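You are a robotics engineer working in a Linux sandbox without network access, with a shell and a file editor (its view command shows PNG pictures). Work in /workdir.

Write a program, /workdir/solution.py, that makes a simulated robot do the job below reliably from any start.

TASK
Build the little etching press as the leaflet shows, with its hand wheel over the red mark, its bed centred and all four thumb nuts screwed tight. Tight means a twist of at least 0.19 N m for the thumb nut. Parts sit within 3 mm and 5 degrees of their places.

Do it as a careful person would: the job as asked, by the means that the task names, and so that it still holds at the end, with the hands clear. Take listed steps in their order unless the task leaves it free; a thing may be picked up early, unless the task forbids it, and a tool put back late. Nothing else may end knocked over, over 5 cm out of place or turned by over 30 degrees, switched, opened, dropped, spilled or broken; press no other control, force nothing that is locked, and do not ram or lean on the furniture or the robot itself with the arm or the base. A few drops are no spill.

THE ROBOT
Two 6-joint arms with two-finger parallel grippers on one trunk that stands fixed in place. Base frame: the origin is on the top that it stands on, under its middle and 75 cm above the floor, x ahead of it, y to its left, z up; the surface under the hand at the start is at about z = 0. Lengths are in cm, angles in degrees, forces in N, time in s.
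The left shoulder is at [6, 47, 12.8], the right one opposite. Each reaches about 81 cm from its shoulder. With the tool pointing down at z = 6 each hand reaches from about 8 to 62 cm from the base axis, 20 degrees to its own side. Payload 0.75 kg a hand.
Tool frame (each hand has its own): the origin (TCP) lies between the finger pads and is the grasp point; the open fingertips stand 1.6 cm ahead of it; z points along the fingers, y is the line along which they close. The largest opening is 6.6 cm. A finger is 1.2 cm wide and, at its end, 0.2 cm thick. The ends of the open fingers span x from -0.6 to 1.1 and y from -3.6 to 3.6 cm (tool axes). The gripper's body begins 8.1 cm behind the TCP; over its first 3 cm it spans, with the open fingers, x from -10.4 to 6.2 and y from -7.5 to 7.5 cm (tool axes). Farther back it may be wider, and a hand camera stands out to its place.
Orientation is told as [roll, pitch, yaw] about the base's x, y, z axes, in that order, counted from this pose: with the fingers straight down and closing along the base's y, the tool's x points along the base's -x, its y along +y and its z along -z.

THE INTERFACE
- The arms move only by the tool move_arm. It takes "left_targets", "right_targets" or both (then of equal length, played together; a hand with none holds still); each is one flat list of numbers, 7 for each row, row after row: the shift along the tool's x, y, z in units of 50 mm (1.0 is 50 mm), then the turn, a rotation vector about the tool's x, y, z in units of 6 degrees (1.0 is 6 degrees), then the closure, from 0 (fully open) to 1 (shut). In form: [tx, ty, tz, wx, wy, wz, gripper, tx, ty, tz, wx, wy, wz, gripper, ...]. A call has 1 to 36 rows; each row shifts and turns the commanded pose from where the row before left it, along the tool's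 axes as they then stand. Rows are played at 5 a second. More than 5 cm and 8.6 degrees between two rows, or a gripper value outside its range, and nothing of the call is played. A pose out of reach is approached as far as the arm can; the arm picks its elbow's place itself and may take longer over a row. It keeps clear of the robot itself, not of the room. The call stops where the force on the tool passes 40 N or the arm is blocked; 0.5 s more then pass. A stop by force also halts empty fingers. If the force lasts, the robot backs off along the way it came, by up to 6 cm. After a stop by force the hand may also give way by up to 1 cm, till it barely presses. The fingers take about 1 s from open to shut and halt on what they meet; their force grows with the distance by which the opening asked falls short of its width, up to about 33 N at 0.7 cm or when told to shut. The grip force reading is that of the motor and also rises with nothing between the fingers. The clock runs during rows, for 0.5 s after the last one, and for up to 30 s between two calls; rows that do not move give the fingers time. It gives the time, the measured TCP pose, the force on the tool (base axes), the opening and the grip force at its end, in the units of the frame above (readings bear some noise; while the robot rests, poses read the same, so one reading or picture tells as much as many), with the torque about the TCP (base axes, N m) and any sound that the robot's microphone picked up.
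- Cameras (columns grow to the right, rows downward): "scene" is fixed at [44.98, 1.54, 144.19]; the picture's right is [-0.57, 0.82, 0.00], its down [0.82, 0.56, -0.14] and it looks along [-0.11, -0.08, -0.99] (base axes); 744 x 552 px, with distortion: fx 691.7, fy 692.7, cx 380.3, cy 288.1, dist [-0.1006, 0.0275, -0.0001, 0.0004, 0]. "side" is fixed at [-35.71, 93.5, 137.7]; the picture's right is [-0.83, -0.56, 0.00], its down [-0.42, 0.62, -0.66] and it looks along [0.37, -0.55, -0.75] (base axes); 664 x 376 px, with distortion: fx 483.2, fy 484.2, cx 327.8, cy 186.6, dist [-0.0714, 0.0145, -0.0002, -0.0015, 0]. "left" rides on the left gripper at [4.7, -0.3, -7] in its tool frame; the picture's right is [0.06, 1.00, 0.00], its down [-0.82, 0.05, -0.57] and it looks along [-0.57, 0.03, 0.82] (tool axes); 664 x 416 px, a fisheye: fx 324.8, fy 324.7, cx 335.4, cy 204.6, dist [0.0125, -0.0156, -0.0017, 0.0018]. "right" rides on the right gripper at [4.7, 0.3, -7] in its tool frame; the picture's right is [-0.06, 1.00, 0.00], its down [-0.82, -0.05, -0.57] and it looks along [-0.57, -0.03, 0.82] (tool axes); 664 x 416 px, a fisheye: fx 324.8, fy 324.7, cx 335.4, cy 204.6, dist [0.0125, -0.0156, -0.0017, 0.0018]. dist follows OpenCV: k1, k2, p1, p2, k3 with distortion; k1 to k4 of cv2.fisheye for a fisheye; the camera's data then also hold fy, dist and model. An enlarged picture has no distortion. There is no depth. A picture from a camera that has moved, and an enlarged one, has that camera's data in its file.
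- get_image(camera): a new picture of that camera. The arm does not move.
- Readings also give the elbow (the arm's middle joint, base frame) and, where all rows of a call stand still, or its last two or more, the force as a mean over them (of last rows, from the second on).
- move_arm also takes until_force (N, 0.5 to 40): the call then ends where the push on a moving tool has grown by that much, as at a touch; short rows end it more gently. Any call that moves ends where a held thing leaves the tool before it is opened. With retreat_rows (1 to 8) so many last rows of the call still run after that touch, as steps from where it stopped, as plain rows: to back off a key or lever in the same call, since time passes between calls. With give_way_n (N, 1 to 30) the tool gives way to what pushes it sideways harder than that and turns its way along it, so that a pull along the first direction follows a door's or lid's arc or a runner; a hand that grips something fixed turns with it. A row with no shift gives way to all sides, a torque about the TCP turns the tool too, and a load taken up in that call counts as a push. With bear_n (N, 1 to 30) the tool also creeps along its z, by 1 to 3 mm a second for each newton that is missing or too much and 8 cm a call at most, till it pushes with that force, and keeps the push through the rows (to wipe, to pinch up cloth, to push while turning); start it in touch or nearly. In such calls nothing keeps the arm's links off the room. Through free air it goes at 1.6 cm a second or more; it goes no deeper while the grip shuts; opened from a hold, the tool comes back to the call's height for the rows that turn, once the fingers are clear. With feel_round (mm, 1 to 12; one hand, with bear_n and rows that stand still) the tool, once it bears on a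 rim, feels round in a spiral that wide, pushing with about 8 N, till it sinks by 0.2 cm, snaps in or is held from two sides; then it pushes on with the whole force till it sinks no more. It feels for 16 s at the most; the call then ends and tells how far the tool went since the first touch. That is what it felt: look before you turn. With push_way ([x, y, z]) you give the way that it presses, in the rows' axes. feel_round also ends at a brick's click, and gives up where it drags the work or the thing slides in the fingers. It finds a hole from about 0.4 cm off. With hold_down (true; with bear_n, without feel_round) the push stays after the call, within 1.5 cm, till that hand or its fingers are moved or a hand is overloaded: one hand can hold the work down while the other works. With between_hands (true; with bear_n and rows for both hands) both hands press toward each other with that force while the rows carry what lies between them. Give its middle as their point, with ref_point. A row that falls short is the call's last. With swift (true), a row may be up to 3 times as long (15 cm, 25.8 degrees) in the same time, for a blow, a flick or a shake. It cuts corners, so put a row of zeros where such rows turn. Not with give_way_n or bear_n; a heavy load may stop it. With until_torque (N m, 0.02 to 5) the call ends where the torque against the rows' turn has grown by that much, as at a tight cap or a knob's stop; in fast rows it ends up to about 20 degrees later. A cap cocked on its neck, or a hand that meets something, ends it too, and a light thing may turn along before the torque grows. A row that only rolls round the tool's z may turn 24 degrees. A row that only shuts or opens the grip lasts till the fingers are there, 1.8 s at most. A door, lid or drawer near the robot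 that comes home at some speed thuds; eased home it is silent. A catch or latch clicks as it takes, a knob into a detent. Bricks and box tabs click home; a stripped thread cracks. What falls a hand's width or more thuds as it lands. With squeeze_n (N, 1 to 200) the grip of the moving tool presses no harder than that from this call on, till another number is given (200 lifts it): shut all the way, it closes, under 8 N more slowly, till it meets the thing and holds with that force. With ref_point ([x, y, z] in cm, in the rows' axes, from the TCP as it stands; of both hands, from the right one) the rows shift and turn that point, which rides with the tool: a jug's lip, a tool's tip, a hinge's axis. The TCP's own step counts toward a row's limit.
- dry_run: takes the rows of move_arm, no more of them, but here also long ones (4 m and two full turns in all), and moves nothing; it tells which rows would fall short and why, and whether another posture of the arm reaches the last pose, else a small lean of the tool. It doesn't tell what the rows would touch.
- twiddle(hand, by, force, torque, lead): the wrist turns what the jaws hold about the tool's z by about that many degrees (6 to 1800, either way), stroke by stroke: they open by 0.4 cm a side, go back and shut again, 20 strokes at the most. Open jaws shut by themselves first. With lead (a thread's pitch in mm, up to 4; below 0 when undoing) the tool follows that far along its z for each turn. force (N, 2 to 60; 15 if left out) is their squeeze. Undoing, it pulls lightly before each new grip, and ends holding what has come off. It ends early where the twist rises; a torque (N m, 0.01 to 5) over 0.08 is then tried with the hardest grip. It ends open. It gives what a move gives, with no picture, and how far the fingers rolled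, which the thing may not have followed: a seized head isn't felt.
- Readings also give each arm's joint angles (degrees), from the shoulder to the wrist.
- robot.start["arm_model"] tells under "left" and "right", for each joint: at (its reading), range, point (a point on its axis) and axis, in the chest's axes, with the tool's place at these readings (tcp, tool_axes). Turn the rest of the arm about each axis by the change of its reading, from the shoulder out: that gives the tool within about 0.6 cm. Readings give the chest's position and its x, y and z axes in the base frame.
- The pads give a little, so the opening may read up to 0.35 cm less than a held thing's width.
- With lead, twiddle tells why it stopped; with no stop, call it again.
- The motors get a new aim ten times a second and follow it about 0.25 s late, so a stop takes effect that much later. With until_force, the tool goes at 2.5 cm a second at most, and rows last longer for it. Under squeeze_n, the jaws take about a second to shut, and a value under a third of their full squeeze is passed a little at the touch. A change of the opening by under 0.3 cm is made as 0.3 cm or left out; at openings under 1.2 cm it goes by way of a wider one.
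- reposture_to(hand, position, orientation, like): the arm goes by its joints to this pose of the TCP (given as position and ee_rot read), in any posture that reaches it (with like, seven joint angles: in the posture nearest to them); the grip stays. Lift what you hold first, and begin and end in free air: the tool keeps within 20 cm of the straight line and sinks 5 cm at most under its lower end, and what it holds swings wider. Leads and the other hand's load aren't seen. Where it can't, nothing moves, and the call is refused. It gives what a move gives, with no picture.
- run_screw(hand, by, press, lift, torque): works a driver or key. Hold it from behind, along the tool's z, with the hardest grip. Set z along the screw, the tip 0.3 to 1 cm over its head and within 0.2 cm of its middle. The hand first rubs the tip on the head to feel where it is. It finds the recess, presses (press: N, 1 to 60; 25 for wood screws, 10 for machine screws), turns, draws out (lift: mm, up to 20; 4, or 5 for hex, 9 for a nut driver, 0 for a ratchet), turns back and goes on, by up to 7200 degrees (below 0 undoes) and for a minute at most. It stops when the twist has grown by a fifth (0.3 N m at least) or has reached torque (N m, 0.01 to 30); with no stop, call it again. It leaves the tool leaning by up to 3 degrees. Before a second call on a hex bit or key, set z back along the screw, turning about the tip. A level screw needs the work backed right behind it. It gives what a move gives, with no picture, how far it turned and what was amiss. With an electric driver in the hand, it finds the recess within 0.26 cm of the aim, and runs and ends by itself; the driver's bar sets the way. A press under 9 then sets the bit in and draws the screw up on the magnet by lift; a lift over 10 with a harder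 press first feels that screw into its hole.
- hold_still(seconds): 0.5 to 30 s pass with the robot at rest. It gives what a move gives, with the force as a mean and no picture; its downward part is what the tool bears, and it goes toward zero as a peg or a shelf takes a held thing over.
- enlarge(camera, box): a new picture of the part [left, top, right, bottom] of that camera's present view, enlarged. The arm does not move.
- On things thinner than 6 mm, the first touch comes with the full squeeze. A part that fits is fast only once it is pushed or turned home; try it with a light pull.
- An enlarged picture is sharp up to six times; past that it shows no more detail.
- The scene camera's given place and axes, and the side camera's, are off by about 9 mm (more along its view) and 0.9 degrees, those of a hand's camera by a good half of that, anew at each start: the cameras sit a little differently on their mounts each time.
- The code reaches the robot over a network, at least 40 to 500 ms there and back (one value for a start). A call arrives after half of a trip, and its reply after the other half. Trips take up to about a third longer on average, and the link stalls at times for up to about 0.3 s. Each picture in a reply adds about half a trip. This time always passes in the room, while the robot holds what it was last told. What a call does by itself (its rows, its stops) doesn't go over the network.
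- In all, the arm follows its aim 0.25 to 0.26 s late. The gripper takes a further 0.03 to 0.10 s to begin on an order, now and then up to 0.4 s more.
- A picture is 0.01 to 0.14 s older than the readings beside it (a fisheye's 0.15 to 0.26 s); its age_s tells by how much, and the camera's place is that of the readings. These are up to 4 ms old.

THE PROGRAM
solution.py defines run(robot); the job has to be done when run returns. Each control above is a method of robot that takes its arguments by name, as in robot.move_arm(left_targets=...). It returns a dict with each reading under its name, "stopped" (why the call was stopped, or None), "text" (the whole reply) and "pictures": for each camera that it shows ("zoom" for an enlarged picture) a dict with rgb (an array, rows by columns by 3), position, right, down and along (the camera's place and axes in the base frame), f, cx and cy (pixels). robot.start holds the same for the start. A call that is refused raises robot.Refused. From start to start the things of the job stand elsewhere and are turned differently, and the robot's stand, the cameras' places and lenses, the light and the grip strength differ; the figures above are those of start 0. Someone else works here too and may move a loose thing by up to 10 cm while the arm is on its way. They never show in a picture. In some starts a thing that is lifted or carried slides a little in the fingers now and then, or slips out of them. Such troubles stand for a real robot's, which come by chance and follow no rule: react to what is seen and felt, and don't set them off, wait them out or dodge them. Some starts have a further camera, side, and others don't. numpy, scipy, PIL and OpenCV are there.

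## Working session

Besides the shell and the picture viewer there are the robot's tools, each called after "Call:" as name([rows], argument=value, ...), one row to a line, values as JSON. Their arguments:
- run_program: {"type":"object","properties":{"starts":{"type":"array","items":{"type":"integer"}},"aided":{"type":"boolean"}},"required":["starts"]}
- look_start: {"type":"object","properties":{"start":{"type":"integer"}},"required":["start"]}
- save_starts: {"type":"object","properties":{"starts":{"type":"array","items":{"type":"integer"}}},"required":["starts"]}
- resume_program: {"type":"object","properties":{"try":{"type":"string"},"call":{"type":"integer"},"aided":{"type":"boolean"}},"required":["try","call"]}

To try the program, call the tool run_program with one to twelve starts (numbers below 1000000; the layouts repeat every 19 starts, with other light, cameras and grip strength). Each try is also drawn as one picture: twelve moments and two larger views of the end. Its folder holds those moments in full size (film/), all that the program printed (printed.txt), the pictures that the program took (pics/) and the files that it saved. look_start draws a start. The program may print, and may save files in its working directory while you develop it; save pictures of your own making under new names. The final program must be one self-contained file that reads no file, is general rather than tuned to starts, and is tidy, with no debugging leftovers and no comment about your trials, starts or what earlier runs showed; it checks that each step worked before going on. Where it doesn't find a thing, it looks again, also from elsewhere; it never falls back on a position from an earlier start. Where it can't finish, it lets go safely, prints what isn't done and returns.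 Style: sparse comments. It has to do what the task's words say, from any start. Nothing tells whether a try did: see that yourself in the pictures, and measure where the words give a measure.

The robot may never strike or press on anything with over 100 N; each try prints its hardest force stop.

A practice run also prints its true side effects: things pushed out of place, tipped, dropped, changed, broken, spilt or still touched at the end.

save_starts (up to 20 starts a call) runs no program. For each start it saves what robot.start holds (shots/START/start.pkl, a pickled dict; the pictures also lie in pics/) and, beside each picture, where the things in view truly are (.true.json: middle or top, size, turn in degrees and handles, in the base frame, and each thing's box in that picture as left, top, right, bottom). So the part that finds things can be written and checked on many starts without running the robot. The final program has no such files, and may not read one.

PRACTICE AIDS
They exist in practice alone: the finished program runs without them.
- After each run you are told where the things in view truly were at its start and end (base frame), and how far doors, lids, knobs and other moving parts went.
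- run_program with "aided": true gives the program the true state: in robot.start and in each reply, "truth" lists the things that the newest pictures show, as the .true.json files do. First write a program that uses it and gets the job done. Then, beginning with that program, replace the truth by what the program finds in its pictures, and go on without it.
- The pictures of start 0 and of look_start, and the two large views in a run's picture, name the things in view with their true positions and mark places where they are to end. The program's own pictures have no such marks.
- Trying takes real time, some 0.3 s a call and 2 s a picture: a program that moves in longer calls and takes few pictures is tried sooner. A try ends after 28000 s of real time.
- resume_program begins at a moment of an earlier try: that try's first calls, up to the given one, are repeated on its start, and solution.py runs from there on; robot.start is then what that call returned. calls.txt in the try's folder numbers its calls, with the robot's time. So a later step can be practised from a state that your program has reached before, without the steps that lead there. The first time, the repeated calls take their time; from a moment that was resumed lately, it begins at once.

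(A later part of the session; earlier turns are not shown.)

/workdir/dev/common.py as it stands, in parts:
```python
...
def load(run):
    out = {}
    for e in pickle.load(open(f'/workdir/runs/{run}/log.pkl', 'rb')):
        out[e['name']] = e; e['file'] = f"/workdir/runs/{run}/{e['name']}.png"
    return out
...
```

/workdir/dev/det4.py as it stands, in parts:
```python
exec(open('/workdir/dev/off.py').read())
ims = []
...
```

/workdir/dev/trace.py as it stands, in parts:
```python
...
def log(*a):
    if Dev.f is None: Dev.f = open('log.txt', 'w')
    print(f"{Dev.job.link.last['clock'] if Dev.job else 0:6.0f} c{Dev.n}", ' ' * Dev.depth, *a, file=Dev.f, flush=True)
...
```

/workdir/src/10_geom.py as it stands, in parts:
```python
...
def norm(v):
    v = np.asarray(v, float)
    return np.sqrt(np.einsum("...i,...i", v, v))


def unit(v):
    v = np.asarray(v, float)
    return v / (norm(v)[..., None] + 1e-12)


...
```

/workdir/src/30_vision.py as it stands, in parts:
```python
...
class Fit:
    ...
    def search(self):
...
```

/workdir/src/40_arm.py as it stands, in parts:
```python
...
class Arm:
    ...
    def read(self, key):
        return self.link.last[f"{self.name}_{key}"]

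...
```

```bash
cd /workdir && grep -v "glide\|  fit " runs/015_start3/log.txt | cut -c1-210 | head -150
```

```text
  1161 c730  fill ======== thumb nut [-3.   -5.   10.15] cpu1 MB116
  1161 c730   __init__ -> plan 1.4 right (27.4,-44.8,0.9) l0 e129 r0.00 o4.0 | right (29.2,-5.8,12.2) l0 e60 r0.10 o3.3
  1169 c736   refind -> [ 27.48 -44.74   0.88] yaw4 tilt0.0
  1169 c736   __init__ -> plan 1.0 right (27.5,-44.7,0.9) l0 e129 r0.00 o4.0 | right (29.2,-5.8,12.2) l0 e60 r0.10 o3.3
  1169 c736   pick right (27.5,-44.7,0.9) l0 e129 r0.00 o4.0
  1176 c741   pick -> ok w2.23
  1176 c741   __init__ -> plan 1.0 right (29.2,-5.8,12.2) l0 e60 r0.10 o3.3
  1185 c745   inspect -> True held [0.14 0.02 1.37] w2.2
  1185 c745   base_seen -> [ 0.03 -0.03  0.   -0.09 -0.03 -0.02]
  1185 c745   __init__ -> plan 0.5 right (29.2,-5.8,12.2) l5 e54 r0.10 o3.3
  1185 c745   insert right (29.2,-5.8,12.2) l5 e54 r0.10 o3.3
  1189 c748   insert -> in
  1194 c754    base_seen -> [ 0.06 -0.03  0.01 -0.12 -0.06  0.01]
  1194 c754   check_seat -> SEATED [ 0.    0.03 -0.2 ]
  1198 c759  NUT [0.05 0.03 0.74] 0.64 tilt 0.1 yaw 0.9
  1203 c765  NUT [0.05 0.   0.73] 0.71 tilt 0.2 yaw 0.9
  1206 c767  shut j6 -152.2 aim -152.5 w 2.34 g 8.9 F [-2.5, -3.9, 0.0] [0.03, 0.02, 0.05] tcp-nut [-0.    0.06  1.23]
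  1209 c768  rolled j6 132.1 aim 132.5 w 2.3 g 8.0 F [-2.1, -4.0, -0.6] [-0.06, -0.04, 0.06] tcp-nut [-0.01  0.06  1.15]
  1214 c773  NUT [0.05 0.   0.63] 0.71 tilt 0.1 yaw 14.0
  1219 c778  shut j6 -152.5 aim -152.4 w 2.38 g 7.5 F [-1.3, -3.6, 0.8] [-0.06, 0.01, -0.01] tcp-nut [-0.11  0.01  1.22]
  1222 c779  rolled j6 132.2 aim 132.6 w 2.27 g 8.3 F [-0.2, -4.7, -0.4] [0.03, -0.02, 0.08] tcp-nut [-0.01  0.05  1.14]
  1228 c784  NUT [0.07 0.01 0.56] 0.70 tilt 0.1 yaw 9.1
  1234 c790  shut j6 -151.1 aim -151.2 w 2.38 g 7.9 F [-1.0, -1.8, 1.9] [-0.09, 0.05, 0.01] tcp-nut [0.12 0.09 1.21]
  1238 c791  rolled j6 133.4 aim 133.8 w 2.27 g 9.2 F [-1.7, -1.7, -0.9] [-0.04, 0.1, 0.03] tcp-nut [-0.07  0.23  1.11]
  1243 c796  NUT [0.05 0.03 0.47] 0.69 tilt 0.2 yaw 9.3
  1248 c800  shut j6 -151.4 aim -151.3 w 2.38 g 8.0 F [-1.5, -2.6, 0.0] [0.0, -0.05, -0.02] tcp-nut [0.13 0.08 1.43]
  1251 c801  rolled j6 132.7 aim 133.7 w 2.27 g 8.7 F [-0.7, -1.6, 3.6] [-0.11, 0.19, 0.03] tcp-nut [-0.08  0.21  1.35]
  1256 c806  NUT [0.05 0.01 0.37] 0.70 tilt 0.2 yaw 9.8
  1260 c809  shut j6 -151.7 aim -151.7 w 2.38 g 7.7 F [-1.6, -1.7, 0.1] [-0.03, 0.03, -0.06] tcp-nut [0.08 0.06 1.2 ]
  1263 c810  rolled j6 132.4 aim 133.3 w 2.27 g 8.9 F [-0.3, -0.3, -2.2] [0.0, -0.04, 0.06] tcp-nut [-0.04  0.13  1.13]
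  1268 c815  NUT [0.06 0.02 0.25] 0.73 tilt 0.1 yaw 8.7
  1272 c818  shut j6 -151.4 aim -151.6 w 2.41 g 8.1 F [-2.3, -5.3, -1.2] [0.06, 0.09, -0.03] tcp-nut [-0.01  0.03  1.32]
  1275 c819  rolled j6 133.1 aim 133.4 w 2.27 g 9.7 F [-3.1, -4.9, -0.5] [0.02, -0.09, 0.05] tcp-nut [-0.03  0.12  1.23]
  1281 c824  NUT [0.05 0.02 0.19] 0.70 tilt 0.1 yaw 8.2
  1285 c827  shut j6 -151.7 aim -151.7 w 2.41 g 8.3 F [-2.7, -3.9, 0.1] [-0.04, -0.05, 0.04] tcp-nut [-0.04  0.01  1.29]
  1288 c828  rolled j6 132.5 aim 133.3 w 2.41 g 8.1 F [-2.2, -2.5, -1.0] [0.03, -0.07, 0.06] tcp-nut [0.02 0.02 1.23]
  1293 c833  NUT [0.07 0.03 0.05] 0.68 tilt 0.3 yaw 26.9
  1297 c836  shut j6 -151.6 aim -151.5 w 2.45 g 8.6 F [-1.8, -5.4, 0.0] [0.05, 0.03, 0.04] tcp-nut [0.08 0.09 1.16]
  1300 c837  rolled j6 133.0 aim 133.5 w 2.38 g 9.8 F [0.2, 0.6, -0.2] [-0.02, 0.07, 0.11] tcp-nut [-0.13  0.3   1.09]
  1305 c842  NUT [ 0.05  0.03 -0.02] 0.67 tilt 0.2 yaw 27.0
  1310 c845  shut j6 -151.8 aim -151.5 w 2.3 g 9.3 F [-2.6, -2.1, 1.3] [-0.01, 0.03, 0.04] tcp-nut [0.   0.03 1.16]
  1312 c846  STOP move_arm stopped in row 6 (right hand): the torque grew by the amount asked; the commanded pose is now the measured one []
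  1312 c846  rolled j6 -54.2 aim 133.5 w 1.26 g 0.0 F [0.4, 0.5, 0.2] [-0.03, 0.03, -0.01] tcp-nut [ 0.92 -1.18  1.16]
  1314 c848  opened j6 -54.3 aim -54.2 w 3.6 g 0.1 F [-1.4, -1.0, -1.1] [-0.01, -0.03, 0.02] tcp-nut [ 0.94 -1.23  1.18]
  1317 c852  NUT [ 0.18  0.31 -0.02] 0.60 tilt 0.5 yaw 19.0
  1326 c861  NUT [-0.04  0.21  0.03] 0.63 tilt 0.3 yaw 18.0
  1328 c862  hard j6 -152.8 aim -153.2 w 0.0 g 26.3 F [15.2, 7.1, 6.4] [0.22, -0.11, -0.09] tcp-nut [1.35 0.16 1.4 ]
  1328 c863  step j6 -150.9 aim -150.7 w 0.0 g 25.7 F [16.7, 7.4, 5.7] [0.26, -0.1, 0.01] tcp-nut [1.34 0.14 1.4 ]
  1329 c864  step j6 -148.5 aim -148.2 w 0.0 g 26.2 F [15.1, 5.4, 6.1] [0.27, -0.11, 0.01] tcp-nut [1.33 0.12 1.4 ]
  1330 c865  step j6 -146.1 aim -145.7 w 0.0 g 25.4 F [14.8, 6.2, 5.8] [0.29, -0.13, 0.02] tcp-nut [1.32 0.09 1.4 ]
  1331 c866  step j6 -143.6 aim -143.2 w 0.0 g 26.1 F [16.1, 5.5, 5.5] [0.26, -0.13, -0.01] tcp-nut [1.31 0.07 1.4 ]
  1332 c867  step j6 -141.1 aim -140.7 w 0.0 g 26.4 F [14.4, 6.0, 7.7] [0.23, -0.07, 0.03] tcp-nut [1.31 0.04 1.4 ]
  1332 c868  step j6 -138.7 aim -138.2 w 0.0 g 25.5 F [15.1, 5.8, 7.3] [0.18, -0.08, 0.04] tcp-nut [1.35 0.02 1.38]
  1333 c869  step j6 -136.0 aim -135.7 w 0.0 g 26.1 F [14.8, 4.2, 5.0] [0.22, -0.07, 0.06] tcp-nut [1.35 0.   1.38]
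  1334 c870  step j6 -133.3 aim -133.2 w 0.0 g 26.2 F [15.4, 5.5, 7.8] [0.21, -0.02, 0.02] tcp-nut [ 1.33 -0.02  1.38]
  1335 c871  step j6 -131.0 aim -130.7 w 0.0 g 25.8 F [14.8, 3.3, 4.9] [0.29, -0.04, 0.03] tcp-nut [ 1.34 -0.04  1.41]
  1336 c872  step j6 -128.6 aim -128.2 w 0.0 g 25.9 F [13.9, 4.9, 6.3] [0.2, -0.13, 0.02] tcp-nut [ 1.34 -0.06  1.41]
  1337 c873  step j6 -126.1 aim -125.7 w 0.0 g 25.6 F [15.4, 5.1, 5.9] [0.18, -0.09, 0.0] tcp-nut [ 1.33 -0.08  1.41]
  1337 c874  step j6 -123.4 aim -123.2 w 0.0 g 26.0 F [15.2, 4.2, 4.5] [0.26, -0.08, 0.01] tcp-nut [ 1.28 -0.1   1.38]
  1338 c875  step j6 -121.0 aim -120.7 w 0.0 g 25.9 F [14.6, 3.8, 6.9] [0.14, -0.16, 0.02] tcp-nut [ 1.27 -0.12  1.38]
  1339 c876  step j6 -118.6 aim -118.2 w 0.0 g 26.3 F [15.2, 3.6, 7.5] [0.12, -0.18, 0.01] tcp-nut [ 1.27 -0.14  1.38]
  1340 c877  opened j6 -118.4 aim -118.2 w 3.6 g 0.1 F [0.0, 0.3, 2.0] [0.0, -0.07, 0.04] tcp-nut [-2.26  0.78  0.62]
  1342 c880  NUT [-0.48  0.03 -0.03] 0.63 tilt 0.2 yaw 18.0
  1343 c881  fill ======== thumb nut [-3.    5.   10.15] cpu5 MB255
  1343 c881   __init__ -> plan 5.4 right (36.2,-48.4,0.8) l0 e113 r0.00 o4.0 | right (14.0,0.0,0.8) l0 e70 r0.00 o3.3 | left (14.0,0.0,0.8) l0 e68 r0.00 o3.3 | left (29.1,4.2,12.2) l0 e52 r0.10 o3.3
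  1353 c886   refind -> [ 36.28 -48.4    0.89] yaw-1 tilt0.0
  1353 c886   __init__ -> plan 5.0 right (36.3,-48.4,0.9) l0 e112 r0.00 o4.0 | right (14.0,0.0,0.8) l0 e70 r0.00 o3.3 | left (14.0,0.0,0.8) l0 e68 r0.00 o3.3 | left (29.1,4.2,12.2) l0 e52 r0.10 o3.3
  1353 c886   pick right (36.3,-48.4,0.9) l0 e112 r0.00 o4.0
  1360 c891   pick -> ok w2.2
  1360 c891   __init__ -> plan 5.0 right (14.0,0.0,0.8) l0 e69 r0.00 o3.3 | left (14.0,0.0,0.8) l0 e68 r0.00 o3.3 | left (29.1,4.2,12.2) l0 e52 r0.10 o3.3
  1367 c895   inspect -> True held [0.11 0.02 1.08] w2.2
  1367 c895   __init__ -> plan 4.8 right (14.0,0.0,0.8) l1 e70 r0.00 o3.3 | left (14.0,0.0,0.8) l1 e69 r0.00 o3.3 | left (29.1,4.2,12.2) l1 e52 r0.10 o3.3
  1367 c895   put_down right (14.0,0.0,0.8) l1 e70 r0.00 o3.3
  1373 c899   __init__ -> plan 1.4 left (14.1,0.0,0.9) l0 e67 r0.00 o4.0 | left (29.1,4.2,12.2) l0 e52 r0.10 o3.3
  1384 c905   refind -> [14.18  0.09  0.85] yaw-0 tilt0.0
  1384 c905   __init__ -> plan 1.0 left (14.2,0.1,0.9) l0 e68 r0.00 o4.0 | left (29.1,4.2,12.2) l0 e52 r0.10 o3.3
  1384 c905   pick left (14.2,0.1,0.9) l0 e68 r0.00 o4.0
  1393 c912   pick -> ok w2.23
  1393 c912   __init__ -> plan 1.0 left (29.1,4.2,12.2) l0 e52 r0.10 o3.3
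  1395 c913    STOP move_arm stopped in row 7 (left hand): the held thing left the tool; the commanded pose is now the measured one []
  1395 c913    SOUND thud
  1395 c913    go RAISED Stopped('stopped in row 7 (left hand): the held thing left the tool; the commanded pose is now the measured one')
  1395 c913   back_off BACK left
  1397 c915   back_off BACK left
  1398 c917   search SEARCH thumb nut [18.33 -0.18  0.  ]
  1412 c925    survey -> 2
  1412 c925    find thumb nut next 0.00 | 0.78 [15.69 -0.64  0.59] yaw-0 tilt4.3
  1412 c925   __init__ -> plan 1.9 left (15.7,-0.6,0.6) l4 e63 r0.00 o4.0 | left (29.1,4.2,12.2) l0 e52 r0.10 o3.3
  1423 c931   refind -> [15.62 -0.56  0.84] yaw0 tilt0.0
  1423 c931   __init__ -> plan 1.5 left (15.6,-0.6,0.8) l0 e64 r0.00 o4.0 | left (29.1,4.2,12.2) l0 e52 r0.10 o3.3
  1423 c931   pick left (15.6,-0.6,0.8) l0 e64 r0.00 o4.0
  1432 c937   pick -> ok w2.2
  1432 c937   __init__ -> plan 1.5 left (29.1,4.2,12.2) l0 e52 r0.10 o3.3
  1436 c941   inspect -> True held [-0.11  0.02  0.91] w2.2
  1436 c941   base_seen -> [0. 0. 0. 0. 0. 0.]
  1436 c941   __init__ -> plan 1.2 left (29.1,4.2,12.2) l0 e52 r0.10 o3.3
  1436 c941   insert left (29.1,4.2,12.2) l0 e52 r0.10 o3.3
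  1444 c947   insert -> BLOCKED
  1444 c947   __init__ -> plan 2.1 left (29.1,4.2,12.2) l0 e52 r0.10 o3.3
  1446 c951   inspect -> True held [-0.11  0.03  0.87] w2.2
  1446 c951   base_seen -> [0. 0. 0. 0. 0. 0.]
  1446 c951   __init__ -> plan 1.7 left (29.1,4.2,12.2) l1 e54 r0.10 o3.3
  1446 c951   insert left (29.1,4.2,12.2) l1 e54 r0.10 o3.3
  1451 c955   insert -> BLOCKED
  1451 c955   __init__ -> plan 2.6 left (29.1,4.2,12.2) l1 e53 r0.10 o3.3
  1454 c959   inspect -> True held [-0.11  0.03  0.87] w2.2
  1454 c959   base_seen -> [0. 0. 0. 0. 0. 0.]
  1454 c959   __init__ -> plan 2.2 left (29.1,4.2,12.2) l1 e53 r0.10 o3.3
  1454 c959   insert left (29.1,4.2,12.2) l1 e53 r0.10 o3.3
  1460 c964   insert -> BLOCKED
  1460 c964   __init__ -> plan 3.1 left (29.1,4.2,12.2) l1 e53 r0.10 o3.3
  1463 c968   inspect -> True held [-0.11  0.02  0.86] w2.2
  1463 c968   base_seen -> [-0.2   0.06 -0.08  0.16  0.37 -0.12]
  1463 c968   __init__ -> plan 2.7 left (29.1,4.2,12.2) l1 e54 r0.10 o3.3
  1463 c968   insert left (29.1,4.2,12.2) l1 e54 r0.10 o3.3
  1467 c971   insert -> in
  1472 c977    base_seen -> [-0.21 -0.01 -0.09  0.08  0.39 -0.19]
  1472 c977   check_seat -> SEATED [-0.06  0.07 -0.09]
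  1480 c982  NUT [-0.27  0.07  0.77] 0.61 tilt 0.3 yaw 16.1
  1484 c987  NUT [-0.26  0.03  0.78] 0.64 tilt 0.1 yaw 16.1
  1487 c989  shut j6 -151.7 aim -151.8 w 2.38 g 8.0 F [-2.1, 5.2, -0.2] [-0.06, -0.07, 0.01] tcp-nut [ 0.03 -0.02  1.25]
  1490 c990  rolled j6 132.5 aim 133.2 w 2.3 g 8.1 F [1.3, 0.5, 3.0] [0.08, 0.08, 0.04] tcp-nut [ 0.13 -0.01  1.19]
  1495 c995  NUT [-0.28  0.03  0.66] 0.61 tilt 0.2 yaw 25.5
  1499 c998  shut j6 -151.8 aim -151.9 w 2.38 g 7.4 F [-3.9, 5.0, 0.3] [-0.09, 0.0, -0.03] tcp-nut [ 0.03 -0.03  1.29]
  1502 c999  rolled j6 132.4 aim 133.1 w 2.27 g 9.8 F [0.5, 0.0, 2.6] [0.14, 0.0, 0.0] tcp-nut [ 0.15 -0.03  1.19]
  1507 c1004  NUT [-0.26  0.04  0.58] 0.63 tilt 0.1 yaw 22.7
  1513 c1010  shut j6 -151.9 aim -151.9 w 2.38 g 7.9 F [-1.5, 0.0, 0.5] [-0.09, -0.01, -0.05] tcp-nut [-0.02 -0.21  1.59]
  1517 c1011  rolled j6 132.2 aim 133.1 w 2.27 g 7.5 F [2.1, -5.0, 0.2] [0.02, 0.01, 0.04] tcp-nut [ 0.25 -0.04  1.6 ]
  1522 c1016  NUT [-0.26  0.03  0.5 ] 0.61 tilt 0.1 yaw 24.7
  1526 c1019  shut j6 -151.1 aim -151.0 w 2.38 g 8.8 F [-1.0, 0.1, -0.7] [-0.07, 0.0, 0.0] tcp-nut [0.02 0.05 1.46]
  1530 c1020  rolled j6 133.4 aim 134.0 w 2.27 g 8.7 F [-0.4, 0.1, -0.6] [-0.05, 0.07, 0.04] tcp-nut [0.01 0.04 1.46]
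  1535 c1025  NUT [-0.25  0.04  0.4 ] 0.65 tilt 0.1 yaw 21.8
  1542 c1032  shut j6 -151.5 aim -151.7 w 2.41 g 9.6 F [-3.0, 4.2, 0.1] [-0.05, -0.02, -0.03] tcp-nut [0.03 0.04 1.27]
  1545 c1033  rolled j6 132.7 aim 133.3 w 2.27 g 9.5 F [-5.9, 9.5, 0.9] [-0.03, 0.04, 0.09] tcp-nut [-0.18  0.01  1.17]
  1550 c1038  NUT [-0.25  0.03  0.29] 0.71 tilt 0.1 yaw 21.1
  1554 c1041  shut j6 -151.1 aim -150.9 w 2.38 g 7.7 F [-0.6, 3.3, 1.5] [0.0, 0.08, -0.01] tcp-nut [-0.   -0.17  1.24]
  1558 c1042  rolled j6 133.3 aim 134.1 w 2.27 g 8.7 F [-1.3, 3.6, 0.0] [-0.01, -0.13, 0.01] tcp-nut [ 0.3  -0.09  1.14]
  1563 c1047  NUT [-0.25  0.02  0.23] 0.67 tilt 0.1 yaw 23.1
  1567 c1050  shut j6 -151.4 aim -151.1 w 2.41 g 8.0 F [-3.3, 3.9, -0.7] [-0.07, -0.04, 0.0] tcp-nut [0.05 0.11 1.31]
  1570 c1051  rolled j6 133.3 aim 133.9 w 2.27 g 9.0 F [-4.8, 6.1, 2.1] [0.02, 0.04, 0.1] tcp-nut [-0.24  0.07  1.24]
  1575 c1056  NUT [-0.24  0.01  0.13] 0.66 tilt 0.1 yaw 20.8
  1579 c1059  shut j6 -151.2 aim -151.1 w 2.41 g 9.2 F [-1.8, 4.7, 0.3] [0.02, -0.08, 0.01] tcp-nut [-0.02 -0.02  1.35]
  1582 c1060  rolled j6 132.6 aim 133.9 w 2.38 g 12.8 F [2.3, -1.0, -0.4] [0.04, 0.05, 0.18] tcp-nut [ 0.36 -0.07  1.27]
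  1587 c1065  NUT [-0.25  0.01  0.04] 0.62 tilt 0.1 yaw 9.1
  1592 c1068  shut j6 -151.3 aim -151.3 w 2.27 g 8.8 F [-1.7, 4.0, 0.1] [-0.01, -0.13, 0.14] tcp-nut [ 0.03 -0.02  1.27]
  1594 c1069  STOP move_arm stopped in row 7 (left hand): the torque grew by the amount asked; the commanded pose is now the measured one []
  1594 c1069  rolled j6 -44.2 aim 133.7 w 1.04 g 0.1 F [-0.7, 1.1, -0.4] [-0.05, -0.04, -0.01] tcp-nut [-1.56  0.08  1.2 ]
  1596 c1071  opened j6 -44.5 aim -44.2 w 3.6 g 0.0 F [1.4, -2.4, 0.2] [0.03, 0.04, 0.05] tcp-nut [-1.5   0.06  1.21]
  1598 c1075  NUT [-0.01 -0.06  0.02] 0.61 tilt 0.1 yaw 1.0
  1607 c1084  NUT [ 0.07 -0.03  0.03] 0.62 tilt 0.1 yaw 8.8
```

View /workdir/start0/pics/000_scene.png

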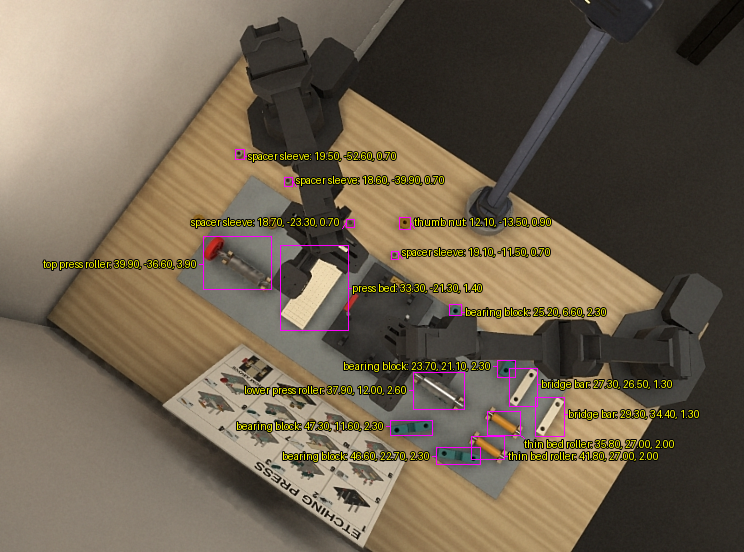

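```bash
cd /workdir && grep -v "glide\|  fit " runs/015_start3/log.txt | cut -c1-170 | sed -n '151,330p' | grep "NUT\|hard\|tight\|STOP\|step\|undo\|redo\|opened\|=====" | cut -c1-150 | head -90; cat runs/015_start3/printed.txt | head; ls runs/015_start3 | grep -v "^v[0-9]" | head -30
```

```text
  1608 c1085  hard j6 -150.7 aim -150.5 w 2.23 g 32.8 F [-2.8, 0.0, 0.7] [0.09, 0.05, 0.04] tcp-nut [0.02 0.43 1.35]
  1613 c1086  STOP move_arm stopped in row 9 (left hand): the torque grew by the amount asked; the commanded pose is now the measured one []
  1613 c1086  tight j6 -134.3 aim -80.5 w 2.23 g 33.0 F [0.1, -1.2, 1.8] [-0.05, -0.03, -0.04] tcp-nut [0.13 0.42 1.35]
  1615 c1088  opened j6 -134.4 aim -134.3 w 3.64 g 0.0 F [1.5, -0.7, -0.5] [0.04, 0.04, 0.01] tcp-nut [0.17 0.42 1.36]
  1616 c1091  NUT [ 0.04 -0.02  0.03] 0.62 tilt 0.2 yaw 22.1
  1620 c1093  hard j6 -0.0 aim 0.1 w 2.23 g 32.8 F [-0.1, -2.4, -0.1] [0.04, 0.02, 0.05] tcp-nut [-0.08  0.24  1.39]
  1620 c1094  undo j6 -0.7 aim -1.4 w 2.2 g 33.2 F [-1.7, 0.4, -0.7] [-0.09, -0.12, -0.14] tcp-nut [-0.09  0.25  1.39]
  1621 c1095  undo j6 -1.9 aim -2.9 w 2.2 g 33.0 F [-1.6, 0.4, 0.5] [-0.1, -0.07, -0.16] tcp-nut [-0.1   0.27  1.39]
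  1622 c1096  undo j6 -3.8 aim -4.4 w 2.2 g 32.7 F [-0.9, 0.8, -0.5] [-0.09, 0.0, -0.25] tcp-nut [-0.11  0.29  1.39]
  1623 c1097  undo j6 -5.1 aim -5.9 w 2.2 g 32.7 F [0.4, -1.9, 1.9] [0.08, 0.08, -0.24] tcp-nut [-0.1   0.27  1.39]
  1624 c1098  undo j6 -6.7 aim -7.4 w 2.2 g 32.7 F [-1.1, 0.7, -0.5] [-0.12, 0.02, -0.26] tcp-nut [-0.12  0.29  1.39]
  1625 c1099  undo j6 -8.1 aim -8.9 w 2.23 g 32.8 F [-0.1, -2.4, 3.7] [0.06, 0.08, -0.31] tcp-nut [-0.11  0.28  1.39]
  1626 c1100  undo j6 -9.2 aim -10.4 w 2.23 g 32.8 F [-0.7, -0.4, 0.5] [0.14, 0.01, -0.34] tcp-nut [-0.12  0.28  1.39]
  1626 c1101  undo j6 -10.8 aim -11.9 w 2.23 g 33.5 F [-0.5, 2.2, 0.0] [0.0, -0.19, -0.28] tcp-nut [-0.13  0.28  1.39]
  1627 c1102  redo j6 -11.0 aim -10.4 w 2.23 g 32.9 F [-1.5, 0.3, -0.3] [0.15, -0.02, 0.04] tcp-nut [-0.13  0.27  1.39]
  1628 c1103  redo j6 -9.7 aim -8.9 w 2.2 g 33.1 F [-1.6, 0.2, 0.0] [0.08, 0.02, 0.16] tcp-nut [-0.12  0.26  1.39]
  1629 c1104  redo j6 -8.2 aim -7.4 w 2.2 g 33.0 F [0.4, -1.8, 0.1] [0.09, 0.05, 0.2] tcp-nut [-0.1   0.24  1.39]
  1630 c1105  redo j6 -6.8 aim -5.9 w 2.2 g 32.6 F [-0.9, -0.3, 0.0] [-0.08, -0.03, 0.25] tcp-nut [-0.1   0.23  1.39]
  1631 c1106  redo j6 -5.3 aim -4.4 w 2.2 g 32.8 F [-1.3, -1.2, 0.7] [-0.11, -0.05, 0.27] tcp-nut [-0.1   0.23  1.39]
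  1632 c1107  redo j6 -3.9 aim -2.9 w 2.23 g 33.0 F [-0.4, -0.6, 0.7] [0.01, 0.06, 0.31] tcp-nut [-0.09  0.23  1.39]
  1632 c1108  redo j6 -2.2 aim -1.4 w 2.23 g 33.1 F [-0.7, -2.1, 1.2] [0.06, -0.02, 0.36] tcp-nut [-0.08  0.22  1.39]
  1633 c1109  redo j6 -0.9 aim 0.1 w 2.23 g 32.9 F [-2.1, 1.4, 0.5] [-0.12, 0.0, 0.31] tcp-nut [-0.09  0.24  1.39]
  1634 c1110  redo j6 0.6 aim 1.6 w 2.23 g 33.0 F [-0.9, -0.8, 1.2] [0.05, -0.02, 0.41] tcp-nut [-0.08  0.24  1.39]
  1635 c1111  redo j6 2.1 aim 3.1 w 2.23 g 33.5 F [-0.5, -0.5, 1.9] [-0.01, -0.01, 0.38] tcp-nut [-0.08  0.25  1.39]
  1637 c1115  NUT [ 0.1  -0.02 -0.  ] 0.61 tilt 0.2 yaw 22.6
  1639 c1116  fill ======== thumb nut [ 3.   -5.   10.15] cpu12 MB274
UNFINISHED a thumb nut would not go into its place
calls.txt
chart0925.jpg
ck0730.pkl
ck0881.pkl
ck1116.pkl
film
film.png
log.txt
pics
printed.txt
solution.py
```

```bash
cd /workdir && for s in 0 3 13 17; do echo "== $s"; grep "fit base" runs/011_start$s/log.txt | awk '{print $5 $6}' | tr '\n' ' '; echo; done; grep -n "glide" runs/015_start3/log.txt | awk '$2>=1598 && $2<=1608' | cut -c1-160; grep -c . runs/011_start3/log.txt; grep "=====\|SEATED\|BLOCKED\|MISSED\|STOP\|SEARCH" runs/011_start3/log.txt | cut -c1-130 | head -70
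```

```text
== 0
0.70n345 0.71n492 0.61n363 0.64n502 0.25n781 0.32n717 0.26n794 0.21n702 0.24n803 0.19n695 0.20n782 0.21n722 0.18n808 0.20n663 0.18n796 0.19n690 0.17n785 0.61n734 0.20n579 0.59n777 0.19n755 0.57n759 0.19n764 
== 3
0.60n273 0.68n645 0.64n288 0.70n548 0.68n852 0.68n999 0.63n381 0.65n524 0.49n432 0.64n491 0.58n307 0.60n385 0.62n258 0.54n318 0.66n342 0.65n269 0.67n331 0.67n278 0.59n411 0.79n98 0.67n452 0.65n134 0.55n323 0.79n135 0.71n338 0.78n130 0.66n241 0.59n324 0.59n368 0.76n126 0.74n263 0.67n52 0.60n272 0.38n115 
== 13
0.68n450 0.66n710 0.68n116 0.69n400 0.69n567 0.74n457 0.63n300 0.71n457 0.81n303 0.72n448 0.57n395 0.68n439 0.61n312 0.68n417 0.53n278 0.57n330 0.69n253 0.62n385 
== 17
0.79n186 0.65n680 0.64n332 0.69n508 0.68n520 0.68n467 0.74n399 0.73n586 0.67n240 0.62n373 0.65n220 0.62n371 0.75n238 0.62n378 0.69n208 0.59n426 0.70n220 0.63n392 0.74n221 0.62n364 0.73n233 0.62n376 0.56n307 0.58n362 0.55n132 0.61n324 
293:  1600 c1076  glide -> z12.57 miss [ 3.08  1.08 -0.12 -0.14 -1.83  2.32] F[-14.4  -2.    1.9]
294:  1602 c1077  glide -> z12.57 miss [ 3.    1.08 -0.12 -0.27 -1.55  3.21] F[-20.2   3.5   5.9]
295:  1603 c1078  glide -> z12.57 miss [ 2.74  1.39 -0.11  0.48 -0.74  2.53] F[-18.2   3.    7.9]
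296:  1604 c1079  glide -> z12.57 miss [ 1.42  1.4  -0.07  1.57  0.9   2.84] F[-9.4 -4.8  4.2]
297:  1605 c1080  glide -> z12.57 miss [-0.71 -0.47  0.32 -1.12  0.94 -0.91] F[-4.3 -0.5  1.4]
298:  1606 c1081  glide -> z12.57 miss [-0.72 -0.52 -0.   -0.44  0.42 -0.21] F[ 0.3 -3.1 -1.3]
823
   116 c70  fill ======== bearing block [ 0.  -5.   1.5] cpu25 MB356
   201 c109   check_seat -> SEATED [ 0.04  0.03 -0.02]
   201 c109  fill ======== bearing block [0.  5.  1.5] cpu31 MB356
   242 c135   check_seat -> SEATED [ 0.07 -0.05 -0.01]
   242 c135  fill ======== lower roller [0.  0.  2.3] cpu33 MB356
   279 c163   check_seat -> SEATED [ 0.05  0.01 -0.01]
   279 c163  fill ======== thin roller [-7.5  0.   3. ] cpu34 MB356
   306 c184   check_seat -> SEATED [-0.01 -0.05 -0.03]
   306 c184  fill ======== thin roller [7.5 0.  3. ] cpu35 MB356
   341 c213   check_seat -> SEATED [ 0.01 -0.13 -0.02]
   341 c213  fill ======== sleeve [-3.  -5.   3.7] cpu37 MB356
   363 c225    STOP move_arm clock: 362.9 | left_position: [34.01, 40.99, 24.9] | left_ee_rot: [-2.1, -0.4, 1.6] | left_wrist_forc
   366 c229   search SEARCH sleeve [  7.87 -23.91   0.  ]
   387 c244   pick -> MISSED w3.2
   391 c248    search SEARCH sleeve [  6.53 -28.56   0.  ]
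   446 c291   check_seat -> SEATED [ 0.03 -0.03  0.  ]
   446 c291  fill ======== sleeve [-3.   5.   3.7] cpu49 MB356
   477 c311   insert -> BLOCKED
   493 c322   check_seat -> SEATED [ 0.02 -0.02  0.01]
   493 c322  fill ======== sleeve [ 3.  -5.   3.7] cpu53 MB356
   505 c327    search SEARCH sleeve [ 40.14 -24.93   0.  ]
   550 c352   check_seat -> SEATED [ 0.06  0.03 -0.  ]
   550 c352  fill ======== sleeve [3.  5.  3.7] cpu58 MB356
   569 c361    search SEARCH sleeve [ 38.7  -34.36   0.  ]
   585 c370    search SEARCH sleeve [ 37.99 -37.74   0.  ]
   612 c387    search SEARCH sleeve [ 38.68 -33.97   0.  ]
   656 c406    search SEARCH sleeve [ 38.14 -34.9    0.  ]
   674 c415    search SEARCH sleeve [ 38.4  -38.75   0.  ]
   724 c445     STOP move_arm clock: 723.6 | left_position: [33.95, 40.99, 24.83] | left_ee_rot: [-2.1, -0.4, 2.2] | left_wrist_fo
   726 c447    STOP move_arm clock: 726.4 | left_position: [33.95, 40.99, 24.83] | left_ee_rot: [-2.1, -0.4, 2.2] | left_wrist_for
   767 c469   check_seat -> SEATED [-0.04 -0.06  0.  ]
   767 c469  fill ======== bed [0.  0.  4.4] cpu87 MB356
   803 c494   check_seat -> SEATED [ 0.14 -0.02  0.03]
   803 c494  fill ======== bearing block [ 0.  -5.   5.9] cpu88 MB356
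   879 c545   check_seat -> NOT SEATED [0.12 0.11 3.98]
   909 c574   check_seat -> SEATED [ 0.04 -0.03 -0.02]
   909 c574  fill ======== bearing block [0.  5.  5.9] cpu96 MB356
   960 c600   check_seat -> SEATED [ 0.06 -0.05  0.01]
   960 c600  fill ======== top roller [0.  0.  6.7] cpu100 MB356
   960 c600   search SEARCH top roller None
  1056 c662   check_seat -> SEATED [ 0.01 -0.02  0.01]
  1056 c662  fill ======== bridge bar [ 0.  -5.   7.9] cpu109 MB388
  1124 c706   check_seat -> SEATED [-0.01 -0.06  0.03]
  1124 c706  fill ======== bridge bar [0.  5.  7.9] cpu116 MB388
  1161 c730   check_seat -> SEATED [ 0.06 -0.06  0.01]
  1161 c730  fill ======== thumb nut [-3.   -5.    9.25] cpu118 MB388
  1320 c756     STOP twiddle clock: 1319.9 | left_position: [34.02, 40.6, 24.83] | left_ee_rot: [-2.3, -0.5, 1.6] | left_wrist_for
  1322 c759     STOP twiddle clock: 1322.5 | left_position: [34.02, 40.6, 24.83] | left_ee_rot: [-2.3, -0.5, 1.6] | left_wrist_for
  1370 c762     STOP twiddle clock: 1370.1 | left_position: [34.02, 40.6, 24.84] | left_ee_rot: [-2.3, -0.5, 1.5] | left_wrist_for
  1376 c766   STOP move_arm clock: 1376.0 | left_position: [34.2, 40.57, 25.08] | left_ee_rot: [-2.4, -1.1, 1.5] | left_wrist_forc
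```

```bash
cd /workdir && cat dev/p_dry.py; ls runs | tail -22; ls runs/012* runs/013* | head -30; for s in 0 3 13 17; do grep "glide ->" runs/011_start$s/log.txt; done | python3 -c "
import sys,re,numpy as np
m=[np.linalg.norm([float(v) for v in re.search(r'miss \[(.*?)\]',l).group(1).split()][:3]) for l in sys.stdin]
print(len(m), np.percentile(m,[50,75,90,95,98,99]), np.sort(m)[-25:].round(2))"
```

```text
def run(robot):
    job = Job(robot); arm = job.arms[1]; job.park(job.arms[0]); out = []
    def dry(poses, c):
        rows, last = [], arm.order
        for P in poses:
            step = inv(last) @ P; rows += [*step[:3, 3] / 5, *rotvec(step) / 6, c]; last = P
        return robot.dry_run(right_targets=[float(v) for v in rows])
    for spin in (0, 20, 45, 70, 90, 120, 150, 175, -20, -45, -90, -135, -160):
        az = RNG.uniform(-10, 90)
        at = lambda r, z: arm.shoulder * [1, 1, 0] + rot(Z * az) @ [r, 0, z]
        arm.follow(arm.body.joints(frame(at(28, 22), rot(Z * az) @ rot(Z * spin) @ DOWN)))
        for i in range(45):
            az2 = az + RNG.uniform(-10, 10); lean = RNG.choice([0, 9, 18, 27, 36, 45, -9]); z = RNG.choice([0.8, 1.5, 2.2, 3, 5, 8, 14]); c = RNG.choice([0, 0.5, 0.65])
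            R = rot(Z * az2) @ rot(Y * lean) @ rot(X * RNG.uniform(-8, 8)) @ rot(Z * (spin + RNG.uniform(-4, 4))) @ DOWN
            poses = [frame(arm.shoulder * [1, 1, 0] + rot(Z * az2) @ [r, 0, z], R) for r in np.r_[24, np.arange(19, 8.7, -0.3)]]
            out.append((np.array(poses), c, dry(poses, c)['text']))
    pickle.dump((out, arm.shoulder, arm.lengths), open('dry.pkl', 'wb'))
007_start3
007_start6
007_start8
008_start17
008_start3
009_start14
009_start8
010_start0
010_start3
011_start0
011_start13
011_start17
011_start3
012_start13
013_start13
014_start20
014_start25
014_start27
014_start28
014_start30
014_start34
015_start3
runs/012_start13:
calls.txt
dry.pkl
film
film.png
log.txt
pics
printed.txt
solution.py

runs/013_start13:
calls.txt
dry.pkl
film
film.png
pics
printed.txt
solution.py
570 [0.16093477 0.24057222 0.3530575  0.42889353 0.60484206 0.78090653] [0.44 0.44 0.46 0.46 0.46 0.47 0.48 0.48 0.49 0.51 0.51 0.54 0.6  0.61
 0.61 0.61 0.62 0.64 0.76 0.83 0.88 0.98 2.02 3.31 3.86]
```

```bash
cd /workdir && cat > dev/dry3.py <<'EOF'
exec(open('/workdir/dev/off.py').read())
out, sh, L = pickle.load(open('/workdir/runs/013_start13/dry.pkl', 'rb'))
print(len(out), out[0][2][:600])
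rows = []
for poses, c, text in out:
    m = re.search(r'would fall short: row (\d+)', text)
    first = int(m.group(1)) - 1 if m else 99
    why = re.search(r'\(row \d+: (.*?)\)', text)
    rows.append((poses, c, first, why.group(1) if why else ''))
from collections import Counter
print(Counter(re.sub(r'[\d.]+', '#', r[3])[:90] for r in rows).most_common(6))
pickle.dump((rows, sh, L), open('/workdir/dev/dry.pkl', 'wb'))
for z in (0.8, 1.5, 2.2, 3, 5, 8, 14):
  for lean in (-9, 0, 9, 18, 27, 36, 45):
    s = []
    for poses, c, first, why in rows:
        T = poses[1]; rad = unit((T[:3, 3] - sh) * [1, 1, 0])
        l = np.degrees(np.arcsin(-T[:3, 2] @ rad))
        if abs(T[2, 3] - z) < .01 and abs(l - lean) < 3:
            spin = np.degrees(np.arctan2(np.cross(rad, -T[:3, 0])[2], -T[:3, 0] @ rad / max(np.cos(np.radians(lean)), .1)))
            s.append((round(spin), round(norm((poses[first][:3, 3] - sh)[:2]), 1) if first < 99 else 0, c))
    if z <= 3: print(z, lean, ' '.join(f'{a}:{b}' + ('' if c else 'o') for a, b, c in sorted(s)))
EOF
python3 dev/dry3.py
```

```text
585 right hand would fall short: row 27, 28, 29, 30, 31, 32, 33, 34, 35, 36 (row 27: the arm would meet the robot's body; short by 0.4 cm and 0.0 degrees; no clear posture reaches the last pose from here)
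[("the arm would meet the robot's body; short by # cm and # degrees; no clear posture reaches", 490), ('', 76), ('joint # at its end (# is at the shoulder', 19)]
0.8 -9 -160:19.0o -159:19.0 -90:19.0o -88:19.0o -86:19.0o -47:18.7 -21:18.4 -2:18.7 -1:18.4 3:18.1 4:18.4o 19:18.7 23:18.4o 73:19.0o 90:19.0 92:19.0 121:19.0 149:18.1 154:19.0o 179:24.0
0.8 0 -164:16.0 -158:15.4 -158:15.7 -157:15.4o -137:16.9o -90:18.7 -89:18.7 -87:19.0 -42:17.2 0:16.9 69:18.7 87:19.0 120:17.2o 123:17.2 149:15.4o
0.8 9 -134:16.3o -131:16.3 -90:16.3 -88:16.3o -42:15.7 45:15.4 119:16.0 148:14.5o 151:13.9o 153:14.2 175:13.6 177:13.6o
0.8 18 -161:12.7o -90:15.7 -90:15.7 -45:14.8 -22:12.7o -1:11.8 0:11.8 1:11.8o 3:11.5o 19:12.1 92:15.7 117:14.8 121:14.8 177:24.0
0.8 27 -158:12.1o -130:14.5 -90:15.1 -47:14.2 -45:14.5 -45:14.5 -3:11.5o 21:12.4 23:11.5 46:13.6 71:15.1o 117:14.2o 149:12.7 176:10.9
0.8 36 -164:11.5 -16:11.5 2:10.6 4:10.3 22:11.5 65:14.8o 91:14.8 96:14.5 116:13.0 121:13.0o 122:13.3 149:12.1 150:12.1 177:10.0
0.8 45 -157:11.8 -99:14.2 -98:14.5 -97:14.5 -95:14.5o -82:14.5 -41:13.6o 1:10.3 16:10.3o 72:14.5 75:14.2o 86:14.2o 87:14.5 88:14.5 92:14.2o 94:14.5o 149:11.5 149:11.8o 149:11.8 152:11.8 172:10.0 173:10.0 176:9.7
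1.5 -9 -89:19.0 -43:17.5 -43:18.1 20:17.8o 20:18.1 20:18.1 48:17.8 69:19.0o 70:19.0 122:17.8o 177:24.0
1.5 0 -45:17.2 -3:13.6 1:13.0o 91:18.4o 120:16.3 151:14.8
1.5 9 -158:13.6 -88:16.3 -45:16.3 -41:16.0 73:16.9 87:16.3 178:12.1
1.5 18 -137:15.1 -131:15.1 -92:15.4 -41:14.8o -23:13.3 -22:13.0o -2:11.8 3:11.5o 4:11.2 22:11.8 23:13.0o 23:13.0 45:14.5o 45:14.5o 74:15.7o 76:15.7 120:15.1 121:15.1 149:13.0
1.5 27 -161:11.8 -157:12.1 -137:14.2 -136:14.2o -94:15.1 -41:14.2 -21:12.1 17:12.1 46:13.6o 64:15.1 69:15.1 71:15.1o 95:15.1 96:15.1 117:13.6 117:14.2 122:14.2o 147:13.0 151:12.1
1.5 36 -160:11.8o -85:14.8 -84:14.8o -46:14.2 -43:14.2 42:12.7o 69:15.1 93:14.8
1.5 45 -158:11.8 -137:13.3o -134:13.3 21:11.8 44:13.3 50:12.7o 69:14.8o 122:13.0 148:11.8
2.2 -9 -44:17.8o -43:17.8 -42:17.5o -19:14.5o -2:17.2 17:17.5 47:17.5 70:19.0 176:18.1
2.2 0 -160:14.8 -135:17.2o -93:17.2 -89:17.2o 22:13.9o 68:17.5 86:17.2 91:17.2 149:15.1o 174:15.1o 174:15.4o
2.2 9 -157:13.9 -132:16.3 -42:16.3o -21:13.9o -17:13.6 22:13.0 92:16.3 119:16.0 178:24.0o
2.2 18 -133:15.4 -132:15.1o -24:13.3o -22:12.4 -21:12.7 17:12.4 17:12.4 19:13.0 20:12.7o 64:15.7 72:15.7 146:13.3 149:13.0 171:24.0o 179:11.2
2.2 27 -162:12.1 -157:12.1 -139:14.2 -135:14.5 -49:14.2o 46:13.6 71:15.1o 114:14.2o 147:12.4o 152:12.7o 178:11.2o
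2.2 36 -159:11.5o -157:11.8o -135:13.6o -135:13.9 -131:13.9o -94:15.1o -93:14.8 -44:14.5o -42:14.2o -21:12.7 -16:12.7o 42:13.3 68:14.8 73:15.1 94:15.1 123:13.6 145:12.4o 150:12.7o 176:10.9 176:24.0
2.2 45 -157:11.5 -98:15.1o -47:14.5 -46:14.5 19:12.1 19:12.4 48:13.0 87:14.8 94:14.8o 119:13.0 121:13.6
3 -9 -160:19.0o -132:18.1 -132:18.1 -93:18.1o -4:14.8 0:14.2 3:13.6 3:13.9 22:15.7o 86:18.4 121:16.9o 123:17.5 174:17.5
3 0 -161:13.9o -161:14.5 -159:14.5 -89:17.2 -17:13.6 20:13.9 42:15.7o 88:17.2 122:16.0
3 9 -48:16.3 -47:16.3 -24:13.9 -23:13.9o 0:12.4 4:12.4o 41:15.1o 44:15.1 67:16.9 70:16.9 72:16.6o 151:13.9 174:24.0o
3 18 -133:15.1 -132:15.1 -89:15.7 -48:15.1 3:11.5 89:15.7 90:15.4 117:15.1
3 27 -159:12.1o -86:15.1 -21:12.4o -19:13.0 -18:13.0o 4:11.8o 43:13.3o 45:12.7 49:13.3o 88:15.1 91:15.1 91:15.1 120:14.2 177:24.0o 179:24.0o
3 36 -46:14.5 -20:12.7 46:13.3 48:13.6 64:15.1o 90:15.1o 116:13.3o 116:13.3 117:13.6o 151:12.7 152:12.7 175:24.0 177:10.9
3 45 -164:11.8 -163:11.8o -136:14.2 -21:12.7 -19:13.0 4:11.5 115:13.9
```

```bash
cd /workdir && cat > dev/stats.py <<'EOF'
import sys, re, glob, collections
S = collections.defaultdict(list)
for f in [f for p in sys.argv[1:] for f in sorted(glob.glob(f'/workdir/runs/{p}/log.txt'))]:
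    L = open(f).read().split('\n'); pend = []
    for l in L:
        m = re.search(r'  fit (.*?) (\d\.\d\d) n(\d+)', l)
        if m: pend.append(m.groups())
        m = re.search(r'(\w+) ->', l)
        if m and m.group(1) in ('refind', 'inspect', 'check_seat', 'base_seen', 'gauge'):
            for k, s, n in pend: S[m.group(1), k].append(s[1:])
            pend = []
for k in sorted(S): print(*k, len(S[k]), ' '.join(sorted(S[k])[:22]))
EOF
python3 dev/stats.py '011*'
cat > dev/dry4.py <<'EOF'
exec(open('/workdir/dev/off.py').read())
rows, sh, L = pickle.load(open('/workdir/dev/dry.pkl', 'rb'))
def margin(T):
    r = norm((T[:3, 3] - sh)[:2]); rad = unit((T[:3, 3] - sh) * [1, 1, 0]); s = -T[:3, 2] @ rad
    return r - (11.6 + 4.6 * abs(T[:3, 1] @ rad) + np.interp(s, (-0.2, 0.33, 0.7), (7.5, 0, -0.9)) * (T[2, 3] < 4) + (T[2, 3] >= 4) * 0), s
import collections
D = collections.defaultdict(list)
for poses, c, first, why in rows:
    if 'body' in why and first > 1:
        m, s = margin(poses[first]); T = poses[first]; rad = unit((T[:3, 3] - sh) * [1, 1, 0])
        D[round(T[2, 3], 1), round(np.degrees(np.arcsin(s)) / 9) * 9].append((round(m, 1), round(abs(T[:3, 1] @ rad), 1)))
for z in (0.8, 1.5, 2.2, 3, 5, 8, 14): print(z, *[f'| {l}: {min(D[z, l])[0]}..{max(D[z, l])}' for l in (-9, 0, 9, 18, 27, 36, 45) if D[z, l]])
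EOF
python3 dev/dry4.py | sed 's/np.float64//g'
```

```text
base_seen base 101 .17 .18 .18 .19 .19 .19 .19 .20 .20 .20 .21 .21 .24 .25 .26 .32 .38 .49 .53 .54 .55 .55
check_seat bearing block 11 .68 .68 .68 .69 .71 .72 .72 .74 .77 .80 .80
check_seat bed 1 .88
check_seat bridge bar 2 .80 .81
check_seat lower roller 12 .41 .44 .46 .48 .50 .52 .53 .59 .60 .60 .61 .62
check_seat sleeve 9 .60 .61 .66 .70 .74 .74 .75 .76 .80
check_seat thin roller 13 .59 .61 .61 .61 .65 .65 .66 .66 .68 .68 .70 .70 .70
check_seat top roller 1 .69
inspect bearing block 14 .59 .64 .64 .65 .67 .67 .68 .68 .68 .68 .71 .74 .74 .76
inspect bed 1 .78
inspect bridge bar 3 .68 .75 .76
inspect lower roller 15 .58 .68 .71 .71 .72 .73 .73 .74 .74 .74 .74 .75 .75 .76 .77
inspect sleeve 10 .54 .61 .61 .63 .67 .70 .72 .73 .78 .81
inspect thin roller 14 .54 .63 .63 .63 .63 .65 .66 .66 .67 .67 .68 .68 .69 .72
inspect thumb nut 1 .61
inspect top roller 1 .64
refind bearing block 15 .61 .63 .65 .69 .69 .69 .71 .71 .71 .72 .72 .73 .74 .76 .77
refind bed 1 .93
refind bridge bar 3 .82 .84 .86
refind lower roller 16 .28 .47 .49 .50 .52 .56 .58 .60 .60 .61 .61 .62 .63 .63 .64 .66
refind sleeve 47 .04 .10 .18 .20 .21 .22 .23 .24 .26 .31 .31 .32 .34 .42 .44 .46 .50 .52 .52 .56 .57 .58
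refind thin roller 14 .58 .59 .62 .62 .64 .65 .65 .65 .66 .67 .67 .68 .69 .73
refind thumb nut 1 .64
refind top roller 1 .63
0.8 | -9: -3.1..((0.1), (0.0)) | 0: -3.3..((0.6), (0.0)) | 9: -2.4..((-0.6), (0.0)) | 18: -1.2..((-0.1), (0.0)) | 27: -1.4..((0.3), (0.6)) | 36: -1.3..((0.5), (0.7)) | 45: -1.2..((0.9), (0.4))
1.5 | -9: -4.5..((-1.9), (0.3)) | 0: -3.9..((-2.3), (0.7)) | 9: -2.3..((-1.0), (0.7)) | 18: -1.9..((0.3), (0.6)) | 27: -1.4..((0.3), (0.6)) | 36: -0.8..((0.7), (0.8)) | 45: -0.8..((1.1), (0.7))
2.2 | -9: -5.4..((-0.8), (0.1)) | 0: -4.1..((-1.3), (0.1)) | 9: -2.8..((-0.8), (0.7)) | 18: -1.1..((0.3), (0.7)) | 27: -1.1..((0.3), (0.6)) | 36: -0.9..((1.0), (0.6)) | 45: -0.5..((1.5), (0.5))
3 | -9: -5.5..((-1.6), (0.1)) | 0: -4.2..((-3.3), (0.3)) | 9: -2.3..((-1.1), (0.7)) | 18: -0.9..((-0.0), (0.7)) | 27: -1.4..((0.4), (0.3)) | 36: -1.1..((0.8), (0.7)) | 45: 0.1..((1.2), (0.5))
5 | -9: 1.1..((2.6), (0.7)) | 0: 0.3..((1.7), (0.7)) | 9: -0.7..((0.4), (0.1)) | 18: -0.9..((0.2), (0.6)) | 27: -1.3..((0.1), (0.3)) | 36: -1.1..((1.0), (0.0)) | 45: -0.9..((1.1), (0.1))
8 | -9: -1.2..((0.6), (0.7)) | 0: -1.7..((0.4), (0.0)) | 9: -1.4..((0.4), (0.0)) | 18: -1.3..((-0.1), (0.1)) | 27: -2.0..((0.3), (0.6)) | 36: -2.9..((0.7), (0.0)) | 45: -5.1..((0.3), (0.2))
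14
```

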